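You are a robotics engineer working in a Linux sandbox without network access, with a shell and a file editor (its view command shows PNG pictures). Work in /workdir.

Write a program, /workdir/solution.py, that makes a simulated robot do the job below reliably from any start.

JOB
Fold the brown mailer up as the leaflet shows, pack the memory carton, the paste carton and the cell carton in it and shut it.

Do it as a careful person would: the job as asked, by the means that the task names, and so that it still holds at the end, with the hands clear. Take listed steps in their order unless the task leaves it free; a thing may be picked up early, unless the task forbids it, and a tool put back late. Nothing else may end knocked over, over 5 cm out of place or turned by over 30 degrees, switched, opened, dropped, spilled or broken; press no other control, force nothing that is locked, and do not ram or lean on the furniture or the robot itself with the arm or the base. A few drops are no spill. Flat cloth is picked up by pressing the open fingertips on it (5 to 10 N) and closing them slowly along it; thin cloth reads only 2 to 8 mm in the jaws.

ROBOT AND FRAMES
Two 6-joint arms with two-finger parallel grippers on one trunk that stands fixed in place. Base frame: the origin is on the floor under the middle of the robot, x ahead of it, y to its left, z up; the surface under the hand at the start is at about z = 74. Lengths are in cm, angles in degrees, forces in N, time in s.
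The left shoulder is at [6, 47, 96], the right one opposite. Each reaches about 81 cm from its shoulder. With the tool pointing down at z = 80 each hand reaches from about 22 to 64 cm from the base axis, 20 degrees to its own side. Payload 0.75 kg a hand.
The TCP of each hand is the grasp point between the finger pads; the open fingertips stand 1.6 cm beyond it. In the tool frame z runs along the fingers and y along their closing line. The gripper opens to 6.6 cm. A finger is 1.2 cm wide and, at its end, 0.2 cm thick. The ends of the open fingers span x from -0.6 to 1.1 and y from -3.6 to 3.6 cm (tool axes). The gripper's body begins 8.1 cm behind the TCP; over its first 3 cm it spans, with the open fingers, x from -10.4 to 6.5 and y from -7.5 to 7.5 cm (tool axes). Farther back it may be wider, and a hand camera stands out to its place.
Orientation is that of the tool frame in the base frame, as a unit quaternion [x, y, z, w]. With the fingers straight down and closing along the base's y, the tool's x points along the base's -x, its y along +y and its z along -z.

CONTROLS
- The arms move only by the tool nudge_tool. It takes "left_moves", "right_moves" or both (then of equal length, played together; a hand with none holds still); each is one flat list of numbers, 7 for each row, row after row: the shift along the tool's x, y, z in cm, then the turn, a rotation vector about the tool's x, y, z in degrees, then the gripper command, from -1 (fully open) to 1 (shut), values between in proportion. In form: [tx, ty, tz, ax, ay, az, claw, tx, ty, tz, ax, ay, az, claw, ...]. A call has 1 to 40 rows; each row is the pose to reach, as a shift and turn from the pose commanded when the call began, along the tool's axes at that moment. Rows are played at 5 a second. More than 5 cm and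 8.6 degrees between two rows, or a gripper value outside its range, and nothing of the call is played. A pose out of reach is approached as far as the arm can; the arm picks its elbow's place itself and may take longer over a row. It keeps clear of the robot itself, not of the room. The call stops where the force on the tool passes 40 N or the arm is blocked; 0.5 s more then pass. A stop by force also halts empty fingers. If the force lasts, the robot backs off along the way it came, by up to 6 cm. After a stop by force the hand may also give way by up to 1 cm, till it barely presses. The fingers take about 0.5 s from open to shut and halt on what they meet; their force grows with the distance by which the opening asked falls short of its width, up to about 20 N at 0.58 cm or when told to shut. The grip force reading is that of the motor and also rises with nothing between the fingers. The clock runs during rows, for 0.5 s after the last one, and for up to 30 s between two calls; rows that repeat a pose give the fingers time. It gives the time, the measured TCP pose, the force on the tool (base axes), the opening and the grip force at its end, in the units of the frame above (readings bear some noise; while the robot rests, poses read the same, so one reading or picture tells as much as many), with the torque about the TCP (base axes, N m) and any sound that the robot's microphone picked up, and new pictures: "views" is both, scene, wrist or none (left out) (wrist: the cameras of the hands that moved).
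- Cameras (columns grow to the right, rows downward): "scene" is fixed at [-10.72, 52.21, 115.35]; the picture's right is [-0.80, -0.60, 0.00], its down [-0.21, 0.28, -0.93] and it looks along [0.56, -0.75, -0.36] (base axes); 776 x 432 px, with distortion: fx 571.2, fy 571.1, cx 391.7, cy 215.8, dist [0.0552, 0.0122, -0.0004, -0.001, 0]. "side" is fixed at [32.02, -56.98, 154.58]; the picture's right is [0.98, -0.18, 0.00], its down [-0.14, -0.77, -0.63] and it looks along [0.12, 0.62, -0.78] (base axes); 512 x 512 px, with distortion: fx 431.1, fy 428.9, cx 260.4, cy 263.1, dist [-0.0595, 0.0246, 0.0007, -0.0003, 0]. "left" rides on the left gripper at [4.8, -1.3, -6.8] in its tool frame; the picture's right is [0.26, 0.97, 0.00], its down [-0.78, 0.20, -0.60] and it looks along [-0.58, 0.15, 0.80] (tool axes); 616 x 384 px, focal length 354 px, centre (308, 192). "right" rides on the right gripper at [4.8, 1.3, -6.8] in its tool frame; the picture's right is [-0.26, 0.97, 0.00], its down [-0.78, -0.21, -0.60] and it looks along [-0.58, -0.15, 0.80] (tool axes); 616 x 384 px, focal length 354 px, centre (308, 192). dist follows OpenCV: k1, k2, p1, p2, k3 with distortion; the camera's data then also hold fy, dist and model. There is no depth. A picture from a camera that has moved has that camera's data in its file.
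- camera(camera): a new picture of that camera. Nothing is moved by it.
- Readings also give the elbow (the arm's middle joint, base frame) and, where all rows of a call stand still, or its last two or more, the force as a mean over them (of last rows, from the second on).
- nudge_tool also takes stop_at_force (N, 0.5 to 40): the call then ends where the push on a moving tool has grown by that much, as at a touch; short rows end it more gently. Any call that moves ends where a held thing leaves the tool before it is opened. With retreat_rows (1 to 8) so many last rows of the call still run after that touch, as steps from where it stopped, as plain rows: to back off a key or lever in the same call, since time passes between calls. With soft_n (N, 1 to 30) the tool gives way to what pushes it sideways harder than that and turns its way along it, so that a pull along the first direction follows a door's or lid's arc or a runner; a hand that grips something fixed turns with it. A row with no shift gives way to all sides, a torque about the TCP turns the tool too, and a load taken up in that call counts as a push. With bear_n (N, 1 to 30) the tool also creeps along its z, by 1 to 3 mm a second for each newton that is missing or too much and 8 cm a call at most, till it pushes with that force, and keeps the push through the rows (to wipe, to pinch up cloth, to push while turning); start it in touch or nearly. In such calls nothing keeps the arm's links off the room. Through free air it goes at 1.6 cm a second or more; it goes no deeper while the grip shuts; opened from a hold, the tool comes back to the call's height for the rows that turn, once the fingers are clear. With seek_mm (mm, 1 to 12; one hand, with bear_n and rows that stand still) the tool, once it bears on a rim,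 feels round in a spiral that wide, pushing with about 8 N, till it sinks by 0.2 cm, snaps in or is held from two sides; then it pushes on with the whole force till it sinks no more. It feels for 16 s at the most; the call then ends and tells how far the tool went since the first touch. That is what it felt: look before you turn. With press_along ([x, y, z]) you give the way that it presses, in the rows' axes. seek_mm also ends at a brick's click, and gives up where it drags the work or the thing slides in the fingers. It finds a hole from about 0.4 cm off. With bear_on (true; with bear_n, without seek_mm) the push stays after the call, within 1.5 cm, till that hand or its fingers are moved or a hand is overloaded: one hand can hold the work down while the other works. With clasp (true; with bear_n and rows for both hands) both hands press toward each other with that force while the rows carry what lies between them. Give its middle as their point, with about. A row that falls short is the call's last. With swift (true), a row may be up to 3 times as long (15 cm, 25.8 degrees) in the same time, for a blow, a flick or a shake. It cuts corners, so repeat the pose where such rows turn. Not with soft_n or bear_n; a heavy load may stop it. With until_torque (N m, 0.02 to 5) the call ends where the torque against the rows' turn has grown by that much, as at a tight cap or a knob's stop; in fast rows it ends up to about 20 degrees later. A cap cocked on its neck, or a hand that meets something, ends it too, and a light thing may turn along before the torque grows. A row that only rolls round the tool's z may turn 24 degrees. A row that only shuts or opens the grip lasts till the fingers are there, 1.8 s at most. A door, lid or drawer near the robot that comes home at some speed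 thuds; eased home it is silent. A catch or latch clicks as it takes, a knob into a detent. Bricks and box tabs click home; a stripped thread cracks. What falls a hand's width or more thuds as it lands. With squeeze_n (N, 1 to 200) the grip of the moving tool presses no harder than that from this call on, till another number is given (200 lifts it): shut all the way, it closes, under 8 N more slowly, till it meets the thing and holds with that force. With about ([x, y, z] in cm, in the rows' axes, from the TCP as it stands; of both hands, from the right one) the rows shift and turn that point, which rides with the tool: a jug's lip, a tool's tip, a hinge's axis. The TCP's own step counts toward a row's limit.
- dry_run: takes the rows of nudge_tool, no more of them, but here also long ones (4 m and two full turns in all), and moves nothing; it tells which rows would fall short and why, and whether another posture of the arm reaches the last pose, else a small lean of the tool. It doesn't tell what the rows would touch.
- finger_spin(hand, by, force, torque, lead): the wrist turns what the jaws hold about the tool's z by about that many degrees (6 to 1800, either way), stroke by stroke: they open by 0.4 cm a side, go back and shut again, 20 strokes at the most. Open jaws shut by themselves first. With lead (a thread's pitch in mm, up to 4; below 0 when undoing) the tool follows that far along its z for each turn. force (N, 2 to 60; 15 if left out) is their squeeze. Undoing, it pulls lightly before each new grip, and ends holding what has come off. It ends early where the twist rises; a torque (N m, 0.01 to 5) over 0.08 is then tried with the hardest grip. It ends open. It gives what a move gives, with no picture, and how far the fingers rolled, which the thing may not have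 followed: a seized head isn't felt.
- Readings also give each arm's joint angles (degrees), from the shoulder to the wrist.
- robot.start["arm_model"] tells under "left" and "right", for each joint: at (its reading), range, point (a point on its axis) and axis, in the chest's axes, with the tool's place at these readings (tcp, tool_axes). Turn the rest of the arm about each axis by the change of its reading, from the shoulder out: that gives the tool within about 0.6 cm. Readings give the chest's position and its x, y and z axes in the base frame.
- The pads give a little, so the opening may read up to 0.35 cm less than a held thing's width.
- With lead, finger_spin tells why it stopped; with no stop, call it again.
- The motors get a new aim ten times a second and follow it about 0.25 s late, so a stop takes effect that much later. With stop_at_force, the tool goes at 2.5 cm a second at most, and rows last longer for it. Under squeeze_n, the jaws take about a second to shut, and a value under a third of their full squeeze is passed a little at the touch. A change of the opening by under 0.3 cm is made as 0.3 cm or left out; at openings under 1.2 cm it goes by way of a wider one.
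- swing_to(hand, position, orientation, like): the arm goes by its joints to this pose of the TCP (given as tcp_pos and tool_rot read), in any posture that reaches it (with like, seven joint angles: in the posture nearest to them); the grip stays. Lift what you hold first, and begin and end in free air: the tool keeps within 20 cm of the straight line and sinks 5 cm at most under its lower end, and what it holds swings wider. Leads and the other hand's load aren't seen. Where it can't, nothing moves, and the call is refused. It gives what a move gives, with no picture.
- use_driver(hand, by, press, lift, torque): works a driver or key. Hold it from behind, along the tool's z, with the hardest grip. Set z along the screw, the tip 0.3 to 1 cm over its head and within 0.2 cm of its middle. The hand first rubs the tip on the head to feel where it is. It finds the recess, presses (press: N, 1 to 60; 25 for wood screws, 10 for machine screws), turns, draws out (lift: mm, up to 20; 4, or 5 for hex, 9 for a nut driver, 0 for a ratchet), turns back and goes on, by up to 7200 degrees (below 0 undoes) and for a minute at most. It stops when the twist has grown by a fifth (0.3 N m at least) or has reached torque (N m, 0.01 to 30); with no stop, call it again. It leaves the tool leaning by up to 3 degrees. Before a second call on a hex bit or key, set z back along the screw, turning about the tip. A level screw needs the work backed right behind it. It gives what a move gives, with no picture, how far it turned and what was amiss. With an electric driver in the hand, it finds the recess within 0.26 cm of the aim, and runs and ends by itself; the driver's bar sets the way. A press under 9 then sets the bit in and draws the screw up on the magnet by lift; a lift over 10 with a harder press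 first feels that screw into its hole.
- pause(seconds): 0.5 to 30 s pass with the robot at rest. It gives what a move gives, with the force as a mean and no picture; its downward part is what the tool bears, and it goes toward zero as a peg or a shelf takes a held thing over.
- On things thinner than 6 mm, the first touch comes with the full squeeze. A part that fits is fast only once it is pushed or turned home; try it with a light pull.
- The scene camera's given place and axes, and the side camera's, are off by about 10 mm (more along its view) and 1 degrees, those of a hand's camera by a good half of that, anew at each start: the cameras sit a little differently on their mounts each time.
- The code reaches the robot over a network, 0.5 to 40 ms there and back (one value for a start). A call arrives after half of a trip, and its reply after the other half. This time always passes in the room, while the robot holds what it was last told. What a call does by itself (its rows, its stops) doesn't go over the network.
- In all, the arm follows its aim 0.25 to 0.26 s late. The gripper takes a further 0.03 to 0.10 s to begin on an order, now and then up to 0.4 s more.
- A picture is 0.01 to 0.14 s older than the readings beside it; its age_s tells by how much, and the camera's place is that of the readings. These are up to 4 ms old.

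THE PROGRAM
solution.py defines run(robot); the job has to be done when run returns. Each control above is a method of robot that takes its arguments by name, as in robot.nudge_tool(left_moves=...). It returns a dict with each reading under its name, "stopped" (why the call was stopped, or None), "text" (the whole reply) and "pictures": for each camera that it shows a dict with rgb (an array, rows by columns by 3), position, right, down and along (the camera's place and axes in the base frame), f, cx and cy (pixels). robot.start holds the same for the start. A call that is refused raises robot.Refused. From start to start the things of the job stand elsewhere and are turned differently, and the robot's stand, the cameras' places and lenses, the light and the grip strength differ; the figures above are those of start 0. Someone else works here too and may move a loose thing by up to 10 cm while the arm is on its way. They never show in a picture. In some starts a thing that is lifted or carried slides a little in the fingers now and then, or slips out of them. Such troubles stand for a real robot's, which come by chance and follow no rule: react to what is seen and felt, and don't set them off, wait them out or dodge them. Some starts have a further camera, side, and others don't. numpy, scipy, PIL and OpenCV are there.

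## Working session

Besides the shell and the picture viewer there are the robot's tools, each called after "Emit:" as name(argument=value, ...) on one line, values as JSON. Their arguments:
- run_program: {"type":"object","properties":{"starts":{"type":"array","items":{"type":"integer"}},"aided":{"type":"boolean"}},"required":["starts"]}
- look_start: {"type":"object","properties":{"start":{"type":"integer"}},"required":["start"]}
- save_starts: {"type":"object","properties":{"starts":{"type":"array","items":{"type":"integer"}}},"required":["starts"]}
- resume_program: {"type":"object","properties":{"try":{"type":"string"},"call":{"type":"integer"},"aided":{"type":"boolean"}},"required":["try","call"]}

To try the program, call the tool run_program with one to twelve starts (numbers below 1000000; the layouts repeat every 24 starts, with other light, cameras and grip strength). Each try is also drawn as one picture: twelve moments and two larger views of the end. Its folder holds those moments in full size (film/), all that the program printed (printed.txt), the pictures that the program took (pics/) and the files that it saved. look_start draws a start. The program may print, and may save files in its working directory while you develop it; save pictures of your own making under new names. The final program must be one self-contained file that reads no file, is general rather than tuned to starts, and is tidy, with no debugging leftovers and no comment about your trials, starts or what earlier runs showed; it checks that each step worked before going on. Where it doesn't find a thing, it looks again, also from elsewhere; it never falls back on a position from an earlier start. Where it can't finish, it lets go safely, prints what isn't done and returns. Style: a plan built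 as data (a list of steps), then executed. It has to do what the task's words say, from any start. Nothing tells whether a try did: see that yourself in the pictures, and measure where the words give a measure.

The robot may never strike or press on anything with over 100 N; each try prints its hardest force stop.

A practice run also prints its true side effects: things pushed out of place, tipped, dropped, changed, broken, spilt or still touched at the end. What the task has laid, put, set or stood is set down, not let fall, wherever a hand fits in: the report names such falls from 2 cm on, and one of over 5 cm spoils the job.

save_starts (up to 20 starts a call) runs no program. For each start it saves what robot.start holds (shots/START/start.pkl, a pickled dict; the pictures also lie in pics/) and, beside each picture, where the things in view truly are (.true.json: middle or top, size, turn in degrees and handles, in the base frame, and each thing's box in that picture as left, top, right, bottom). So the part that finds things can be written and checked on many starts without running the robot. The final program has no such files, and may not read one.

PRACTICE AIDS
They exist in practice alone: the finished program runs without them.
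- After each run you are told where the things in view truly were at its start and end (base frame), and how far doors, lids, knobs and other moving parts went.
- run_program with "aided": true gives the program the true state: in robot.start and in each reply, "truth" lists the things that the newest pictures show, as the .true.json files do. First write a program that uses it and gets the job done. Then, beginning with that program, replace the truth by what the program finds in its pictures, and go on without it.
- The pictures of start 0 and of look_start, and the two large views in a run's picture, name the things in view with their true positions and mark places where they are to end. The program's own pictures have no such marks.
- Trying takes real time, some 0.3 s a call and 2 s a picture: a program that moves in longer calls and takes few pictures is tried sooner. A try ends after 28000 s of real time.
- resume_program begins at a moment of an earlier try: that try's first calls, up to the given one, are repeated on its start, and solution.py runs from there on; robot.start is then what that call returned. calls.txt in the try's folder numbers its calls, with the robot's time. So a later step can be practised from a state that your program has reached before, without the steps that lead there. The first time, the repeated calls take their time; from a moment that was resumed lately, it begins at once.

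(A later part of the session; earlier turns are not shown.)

```bash
cd /workdir && cat src/model.py src/sight.py
```

```text
# ---------------------------------------------------------------- the things
# The mailer's frame lies on the table under the middle of its floor: x points to the
# lid, y to the left. All outlines are those of the flat blank.

CARD = 0.3
WALL_X, WALL_HEIGHT, LID_LENGTH = 5.15, 6.3, 9.94
SIDE_Y, EAR_Y, WING_Y = 8.82, 8.5, 7.71
TOP_Y, INNER_Y, EDGE_Y = 15.13, 15.82, 21.8


def mirrored(half):
    return half + [(x, -y) for x, y in half[::-1]]


class Face:
    """A flat convex piece of a thing, with points spread along its edges and over it."""

    def __init__(self, outline, thickness, spacing):
        corners = np.array(outline, float)
        sides = np.roll(corners, -1, 0) - corners
        lengths = np.linalg.norm(sides, axis=1)
        normals = sides[:, ::-1] * (1, -1) / lengths[:, None]
        self.normals = normals * np.sign(((corners - corners.mean(0)) * normals).sum(1))[:, None]
        self.limits = (corners * self.normals).sum(1)
        self.thickness = thickness
        self.corners = np.c_[corners, np.full(len(corners), thickness / 2)]
        self.rim, self.outward = np.array([
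            ((*corner + side * along / length, thickness / 2), (*normal, 0))
            for corner, side, length, normal in zip(corners, sides, lengths, self.normals) if length > 0.9
            for along in np.linspace(0.3, length - 0.3, max(2, int(length / spacing)))]).swapaxes(0, 1)
        grid = corners.mean(0) + np.mgrid[-4:5, -4:5].reshape(2, -1).T * 4 * spacing
        grid = grid[self.holds(grid, -0.2)]
        self.spread = np.c_[grid, np.full(len(grid), thickness / 2)]

    def holds(self, points, margin=0.0):
        return (points[:, :2] @ self.normals.T <= self.limits + margin).all(1)


class Thing:
    """Something made of faces. `place` is x, y, turn, lift, pitch and roll."""

    def __init__(self, name, place):
        self.name = name
        self.place = np.r_[place, np.zeros(6 - len(place))].astype(float)

    @property
    def origin(self):
        return vec(self.place[0], self.place[1], TABLE + self.place[3])

    @property
    def axes(self):
        return rot_z(self.place[2]) @ rot_y(self.place[4]) @ rot_x(self.place[5])

    def at(self, *place):
        other = deepcopy(self)
        Thing.__init__(other, self.name, place)
        return other

    def gather(self, kind):
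        """The faces' corners, rim or spread points in the base frame."""
        return np.vstack([getattr(self.faces[name], kind) @ axes.T + shift
                          for name, (axes, shift) in self.frames().items()])

    def pierce(self, eye, points):
        """For rays from the eye through the points: how far along them (1 at the
        point) the first face lies, and that face's normal."""
        first, normal = np.full(len(points), np.inf), np.zeros((len(points), 3))
        for name, (axes, shift) in self.frames().items():
            face, start, way = self.faces[name], (eye - shift) @ axes, (points - eye) @ axes
            far = (face.thickness / 2 - start[2]) / np.where(way[:, 2] == 0, 1e-9, way[:, 2])
            hit = (far > 0) & (far < first) & face.holds(start + way * far[:, None], 0.1)
            first[hit], normal[hit] = far[hit], axes[:, 2]
        return first, normal


def mirrored(half):
    return half + [(x, -y) for x, y in half[::-1]]


def panels():
    """name: (parent, a point of the crease, the way out from it, outline)."""
    table = {
        "floor": (None, (0, 0), (1, 0), mirrored([(-5.15, 8.82), (5.15, 8.82)])),
        "front wall": ("floor", (-5.15, 0), (-1, 0), mirrored([(-11.37, 8.5), (-5.15, 8.5)])),
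        "back wall": ("floor", (5.15, 0), (1, 0), mirrored([(5.15, 8.5), (11.45, 8.5)])),
        "lid": ("back wall", (11.45, 0), (1, 0), mirrored([(11.45, 7.71), (21.39, 7.71)])),
        "tuck": ("lid", (21.39, 0), (1, 0), mirrored([(21.39, 7.22), (25, 7.2), (26.42, 6.62), (27.02, 5.2)]))}
    ear = [(5.5, 8.5), (5.5, 12.6), (5.75, 13.05), (9.6, 13.05), (11.1, 10.7), (11.2, 8.5)]
    for side, s in SIDES.items():
        for name, parent, y, outline in (
                ("front ear", "front wall", EAR_Y, [(-x, y) for x, y in ear]),
                ("back ear", "back wall", EAR_Y, ear),
                ("wing", "lid", WING_Y, [(11.75, 7.71), (11.8, 8.5), (12.3, 9.7), (13.7, 11.4), (16, 13),
                                         (19, 13), (20.72, 7.71)]),
                ("outer wall", "floor", SIDE_Y, [(-5.3, 8.82), (-5.3, 15.13), (5.3, 15.13), (5.3, 8.82)]),
                ("wall top", f"{side} outer wall", TOP_Y,
                 [(-4.95, 15.13), (-4.91, 15.82), (4.91, 15.82), (4.95, 15.13)]),
                ("inner wall", f"{side} wall top", INNER_Y,
                 [(-4.91, 15.82), (-4.6, 21.8), (4.6, 21.8), (4.91, 15.82)])):
            table[f"{side} {name}"] = (parent, (0, s * y), (0, s), [(x, s * y) for x, y in outline])
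    return table


PANELS = panels()


class Mailer(Thing):
    """Where the mailer lies, and how far each crease is folded (degrees)."""
    faces = {name: Face(panel[3], CARD, 0.7) for name, panel in PANELS.items()}

    def __init__(self, place, folds=()):
        super().__init__("mailer", place)
        self.folds = {**dict.fromkeys(PANELS, 0.0), **dict(folds)}

    def folded(self, folds):
        return Mailer(self.place, {**self.folds, **folds})

    def frames(self):
        """For each panel, axes and shift that take points of the flat blank to where it has them."""
        frames = {"floor": (self.axes, self.origin)}
        for name, (parent, crease, out, _) in PANELS.items():
            if parent:
                axes, shift = frames[parent]
                hinge = vec(*crease, CARD / 2)
                fold = rot_x(out[1] * self.folds[name]) if out[1] else rot_y(-out[0] * self.folds[name])
                frames[name] = axes @ fold, shift + axes @ (hinge - fold @ hinge)
        return frames


# ---------------------------------------------------------------- the cartons

CARTONS = {"memory": vec(8.2, 4.2, 1.6), "paste": vec(9.0, 2.6, 1.8), "cell": vec(5.2, 3.6, 1.6)}


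class Carton(Thing):
    """A small box; its frame lies under its middle, with x along its length."""

    def __init__(self, name, place, size=None):
        super().__init__(name, place)
        self.size = CARTONS[name] if size is None else size
        self.faces, self.sides = {}, {}
        for k, sign in product(range(3), (1, -1)):
            axes = np.roll(np.eye(3), 2 - k, 1) * (1, sign, sign)
            a, b, depth = np.abs(self.size @ axes) / 2
            self.faces[k, sign] = Face(mirrored([(-a, b), (a, b)]), 0, 0.35)
            self.sides[k, sign] = axes, axes[:, 2] * depth + vec(0, 0, self.size[2] / 2)

    def frames(self):
        own, origin = self.axes, self.origin
        return {name: (own @ axes, origin + own @ shift) for name, (axes, shift) in self.sides.items()}


# ---------------------------------------------------------------- seeing

# How much a pixel is like a thing, from log(red / green) and log(green / blue):
# the least of some linear measures, about 0 on the table and 1 on the thing.
TINTS = {"mailer": ((2.2, 2.2, -0.3), (3.3, -3.3, 2.2)),
         "memory": ((-2.6, 0, -0.1), (0, 3.3, 0.2)),
         "paste": ((0, -2.6, 0), (-3.3, 0, 0.2)),
         "cell": ((-2.6, 2.6, -0.7), (4, 0, 0.8))}

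# In the tool's axes: a finger's edges (y from its pad) and the gripper's boxes.
FINGER_EDGES = np.array([((0.8, 0.26, 1.6), (1.59, 1.74, -2.09)),
                         ((-0.17, 0, 1.6), (-1.49, 0.36, -2.09)),
                         ((-0.17, 0, 1.6), (0.8, 0, 1.6))])
FINGER_HULL = np.array([*product((-0.3, 0.9), (-0.1, 0.4), (1.7,)), *product((-2.9, 2.5), (0, 3.2), (-5.5, -8))])
GRIPPER_BOXES = [np.array(list(product(*box))) for box in (
    ((-3.5, 3.5), (-8, 8), (-8, -11)), ((-4, 4), (-4, 4), (-8, -22)),
    ((3, 7), (-4, 4), (-6.5, -10.5)), ((-12, -3), (-3.5, 3.5), (-10, -15)))]
CUBE = np.array(list(product((-1, 1), repeat=3)))


class View:
    """One picture. `mount` turns (degrees) and shifts the camera in its own axes,
    from where the robot believes it to where it is."""

    def __init__(self, name, picture, body, mount):
        self.picture, self.mount, self.arm = picture, mount, body.arms.get(name)
        axes = np.column_stack([picture["right"], picture["down"], picture["along"]])
        self.given = vec(*picture["position"]), Rotation.from_matrix(axes).as_matrix()
        self.focal = vec(picture["f"], picture.get("fy", picture["f"]))
        self.centre = vec(picture["cx"], picture["cy"])
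        self.bulge = picture.get("dist", (0, 0))[:2]
        self.read = self.arm and self.arm.read
        self.pixels = cv2.GaussianBlur(picture["rgb"], (0, 0), 0.7)
        self.masked = self.robot_mask(body)

    def pose(self):
        eye, axes = self.given
        if self.arm:
            tcp, tool = self.arm.true_pose(self.read)
            carry = tool @ self.read[1].T
            eye, axes = tcp + carry @ (eye - self.read[0]), carry @ axes
        return eye + axes @ self.mount[3:], axes @ rot(self.mount[:3])

    def project(self, points, pose=None):
        eye, axes = pose or self.pose()
        local = (points - eye) @ axes
        flat = local[..., :2] / np.maximum(local[..., 2:], 0.5)
        square = np.minimum((flat ** 2).sum(-1, keepdims=True), 1.5)
        return flat * (1 + square * (self.bulge[0] + square * self.bulge[1])) * self.focal + self.centre

    def robot_mask(self, body):
        """Where the robot itself is in the picture."""
        mask, pose = np.zeros(self.pixels.shape[:2], np.uint8), self.pose()
        for arm in body.arms.values():
            tcp, axes = arm.true_pose(arm.read)
            parts = [FINGER_HULL * (1, s, 1) + (0, s * arm.width / 2, 0) for s in (1, -1)]
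            parts = [tcp + part @ axes.T for part in parts + GRIPPER_BOXES * (arm is not self.arm)]
            if arm is not self.arm:
                joints = forward(arm.side, inverse(arm.side, *arm.read), jacobian=True)[1]
                parts += [np.vstack([joints[k] + 4 * CUBE, joints[k + 1] + 4 * CUBE]) for k in (1, 2)]
            for part in parts:
                if ((part - pose[0]) @ pose[1][:, 2]).max() > 1:
                    hull = cv2.convexHull(self.project(part, pose).clip(-2e4, 2e4).astype(np.int32))
                    cv2.fillConvexPoly(mask, hull, 1)
        return cv2.dilate(mask, np.ones((7, 7))) > 0

    def colours(self):
        """Logarithms of the brightness, of red / green and of green / blue."""
        red, green, blue = np.log(self.pixels.astype(np.float32) + 10).transpose(2, 0, 1)
        return (red + green + blue) / 3, red - green, green - blue

    def layer(self, name):
        """The likeness to a thing, or "light"; not a number where the robot is."""
        light, a, b = self.colours()
        if name != "light":
            light = np.minimum(*(i * a + j * b + k for i, j, k in TINTS[name])).clip(-0.3, 1.5)
        return np.where(self.masked, np.nan, light)


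def read_off(layer, pixels, order=1):
    return map_coordinates(layer, [pixels[..., 1], pixels[..., 0]], order=order, cval=np.nan)


def find_steps(layer, pixels, normals, reach, signed=True):
    """Looks along each normal, `reach` pixels either way, for the layer's best step
    down. Gives its place along the normal, and its height (nan where unseen)."""
    stride = np.maximum(reach / 12, 0.5)
    line = pixels[:, None] + normals[:, None] * (np.arange(-15, 16) * stride[:, None])[..., None]
    values = read_off(layer, line)
    steps, places = values[:, :-6] - values[:, 6:], np.arange(-12, 13)
    unseen = np.isnan(steps[:, 10:15]).any(1)
    steps = np.nan_to_num(steps if signed else np.abs(steps))
    best = np.argmax(steps * np.exp(-(places * stride[:, None] / reach[:, None]) ** 2), 1)
    height = steps[np.arange(len(best)), best]
    weight = (steps - 0.6 * height[:, None]).clip(0) * (np.abs(places - places[best, None]) < 6)
    return (weight * places).sum(1) / (weight.sum(1) + 1e-9) * stride, np.where(unseen, np.nan, height)


class Sighting:
    """The edges of a thing in one view; `others` are things that may hide it."""

    def __init__(self, view, thing, others=()):
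        self.view, self.thing, self.others = view, thing, others
        self.tint, self.light = view.layer(thing.name), view.layer("light")
        self.depends = [thing.place, getattr(thing, "folds", None), view.mount]
        self.depends += [view.arm.offset, view.arm.shift] if view.arm else []

    def points(self):
        return self.thing.gather("rim")[self.chosen] + self.margin

    def predict(self):
        """Picks the rim points that are in sight, and the way across the edge at each."""
        thing, eye = self.thing, self.view.pose()[0]
        frames = thing.frames()
        points = thing.gather("rim")
        names = np.repeat(np.arange(len(frames)), [len(thing.faces[name].rim) for name in frames])
        normal = np.array([axes[:, 2] for axes, _ in frames.values()])[names]
        outward = np.vstack([thing.faces[name].outward @ axes.T for name, (axes, _) in frames.items()])
        far = np.linalg.norm(points - eye, axis=1)
        across = np.cross(np.cross(normal, outward), points - eye)
        across *= (np.sign((across * outward).sum(1)) / (np.linalg.norm(across, axis=1) + 1e-9))[:, None]
        front = np.min([other.pierce(eye, points)[0] for other in (thing, *self.others)], 0)
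        behind, its_normal = thing.pierce(eye, points + 0.45 * across)
        outer = np.isinf(behind)
        unlike = (np.abs((normal * its_normal).sum(1)) < 0.85) | ((behind - 1) * far > 2.5)
        chosen = ((front - 1) * far > -0.3) & (outer | unlike & isinstance(thing, Mailer))
        away = ((points - eye) * outward).sum(1) > 0
        lift = np.sign((normal * across).sum(1)) * away * CARD / 2 * isinstance(thing, Mailer)
        self.chosen, self.margin = chosen, (normal * lift[:, None])[chosen]
        self.across, self.outer, self.face = across[chosen], outer[chosen], names[chosen]

    def steps(self, reach):
        place, height = find_steps(self.tint, self.pixels, self.normals, reach)
        inner, rise = find_steps(self.light, self.pixels, self.normals, reach, signed=False)
        return np.where(self.outer, place, inner), np.where(self.outer, height / 0.3, rise / 0.12)

    def match(self, reach):
        """Finds each edge within `reach` cm of where it is expected."""
        self.predict()
        points, pose = self.points(), self.view.pose()
        self.pixels = self.view.project(points, pose)
        slope = (self.view.project(points + 0.05 * self.across, pose) - self.pixels) / 0.05
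        self.scale = np.linalg.norm(slope, axis=1).clip(0.1)
        self.normals = slope / self.scale[:, None]
        self.place, self.strength = self.steps(np.maximum(reach * self.scale, 2.5))
        self.strength[(points - pose[0]) @ pose[1][:, 2] < 3] = np.nan
        self.found = self.strength > 1
        self.target = (self.pixels * self.normals).sum(1) + self.place
        self.noise = np.hypot(1.2, 0.2 * self.scale) * np.where(self.outer, 1, 2)
        self.slack = np.maximum(0.6, reach * self.scale / self.noise / 3)[self.found]

    def misses(self):
        miss = (self.view.project(self.points()) * self.normals).sum(1) - self.target
        return (miss / self.noise)[self.found]

    def votes(self, reach=0.35):
        """For each edge point in sight, from 1 where the picture has it to -1 where not."""
        self.match(reach)
        near = np.abs(self.place) < np.maximum(0.8 * reach * self.scale, 2)
        return np.nan_to_num((self.strength * near).clip(0, 2) - 1) * np.where(self.outer, 1, 0.5)


class FingerSighting(Sighting):
    """A hand's own fingers in its camera: they tell how the camera sits."""

    def __init__(self, view):
        self.view, self.depends = view, [view.mount]
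        self.light = -view.colours()[0]
        rim, way = [], []
        for s, (a, b) in product((1, -1), FINGER_EDGES):
            along = np.linspace(0.1, 0.9, int(2 + 4 * np.linalg.norm(b - a)))[:, None]
            rim.append((a + (b - a) * along + (0, view.arm.width / 2, 0)) * (1, s, 1))
            way.append(np.tile((b - a) * (1, s, 1), (len(along), 1)))
        self.rim, self.way = np.vstack(rim), np.vstack(way)
        self.middle = np.sign(self.rim * (0, 1, 0)) * (view.arm.width / 2 + 0.3) + (0.25, 0, -0.5)
        self.outer = np.ones(len(self.rim), bool)

    def points(self):
        tcp, axes = self.view.arm.true_pose(self.view.read)
        return tcp + self.rim @ axes.T

    def predict(self):
        axes = self.view.arm.true_pose(self.view.read)[1]
        across = np.cross(self.way @ axes.T, self.points() - self.view.pose()[0])
        sign = np.sign((across * ((self.rim - self.middle) @ axes.T)).sum(1))
        self.across = across * (sign / np.linalg.norm(across, axis=1))[:, None]

    def steps(self, reach):
        place, height = find_steps(self.light, self.pixels, self.normals, reach)
        return place, height / 0.2

    def match(self, reach):
        super().match(reach / 3)
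        self.slack, self.noise = self.slack * self.noise[self.found], np.ones(len(self.noise))


def unknown(values, spreads, keys=None, expected=None):
    """Names entries of an array or dict as open to fitting, within about `spreads`."""
    keys = range(len(spreads)) if keys is None else keys
    return [(values, key, values[key] if expected is None else expected, spread)
            for key, spread in zip(keys, spreads)]


def adjust(sightings, unknowns, reaches):
    """Changes the unknowns, in place, till the edges lie where the pictures have
    them. Gives how uncertain each one remains."""
    firm = np.array([spread for *_, spread in unknowns], float) ** -2
    for reach in reaches:
        for sighting in sightings:
            sighting.match(reach)
        for _ in range(2):
            curvature = np.diag(firm)
            slope = firm * [values[key] - expected for values, key, expected, _ in unknowns]
            for sighting in sightings:
                misses = sighting.misses()
                rates = np.zeros((len(unknowns), len(misses)))
                for rate, (values, key, *_) in zip(rates, unknowns):
                    if len(misses) and any(values is used for used in sighting.depends):
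                        values[key] += 0.01
                        rate[:] = (sighting.misses() - misses) / 0.01
                        values[key] -= 0.01
                weighted = rates / (sighting.slack / 0.6) ** 2 / (1 + (misses / sighting.slack) ** 2)
                curvature += weighted @ rates.T
                slope += weighted @ misses
            for (values, key, *_), change in zip(unknowns, np.linalg.solve(curvature, slope)):
                values[key] -= change
    return np.sqrt(np.diag(np.linalg.inv(curvature)))


def search(thing, views, xs, ys, turns, loose=0):
    """Puts the thing at the place, among those given, where the pictures show most
    of its colour on it and least around it; each view may be off by `loose` steps."""
    grid = np.stack(np.meshgrid(xs, ys, thing.origin[2], indexing="ij"), -1)
    inside = (thing.gather("spread") - thing.origin) @ rot_z(thing.place[2])
    scores, halo = np.zeros((len(turns), len(xs), len(ys))), 2.5 if isinstance(thing, Mailer) else 1.5
    for view in views:
        sighting, pose = Sighting(view, thing), view.pose()
        sighting.predict()
        around = (sighting.points() + halo * sighting.across)[sighting.outer]
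        around = around[np.isinf(thing.pierce(pose[0], around)[0])][::3]
        around = (around - thing.origin) @ rot_z(thing.place[2])
        tint = np.nan_to_num(sighting.tint.clip(0, 1) - 0.5)
        for score, turn in zip(scores, turns):
            on, off = (np.nan_to_num(read_off(tint, view.project(grid + points @ rot_z(turn).T, pose), 0))
                       .sum(2) / max(len(points), 1) for points in (inside, around))
            score += 0.1 * (on - off) + 0.9 * cv2.dilate(on - off, np.ones((2 * loose + 1,) * 2))
    turn, i, j = np.unravel_index(scores.argmax(), scores.shape)
    thing.place[:3] = xs[i], ys[j], turns[turn]
    return scores
```

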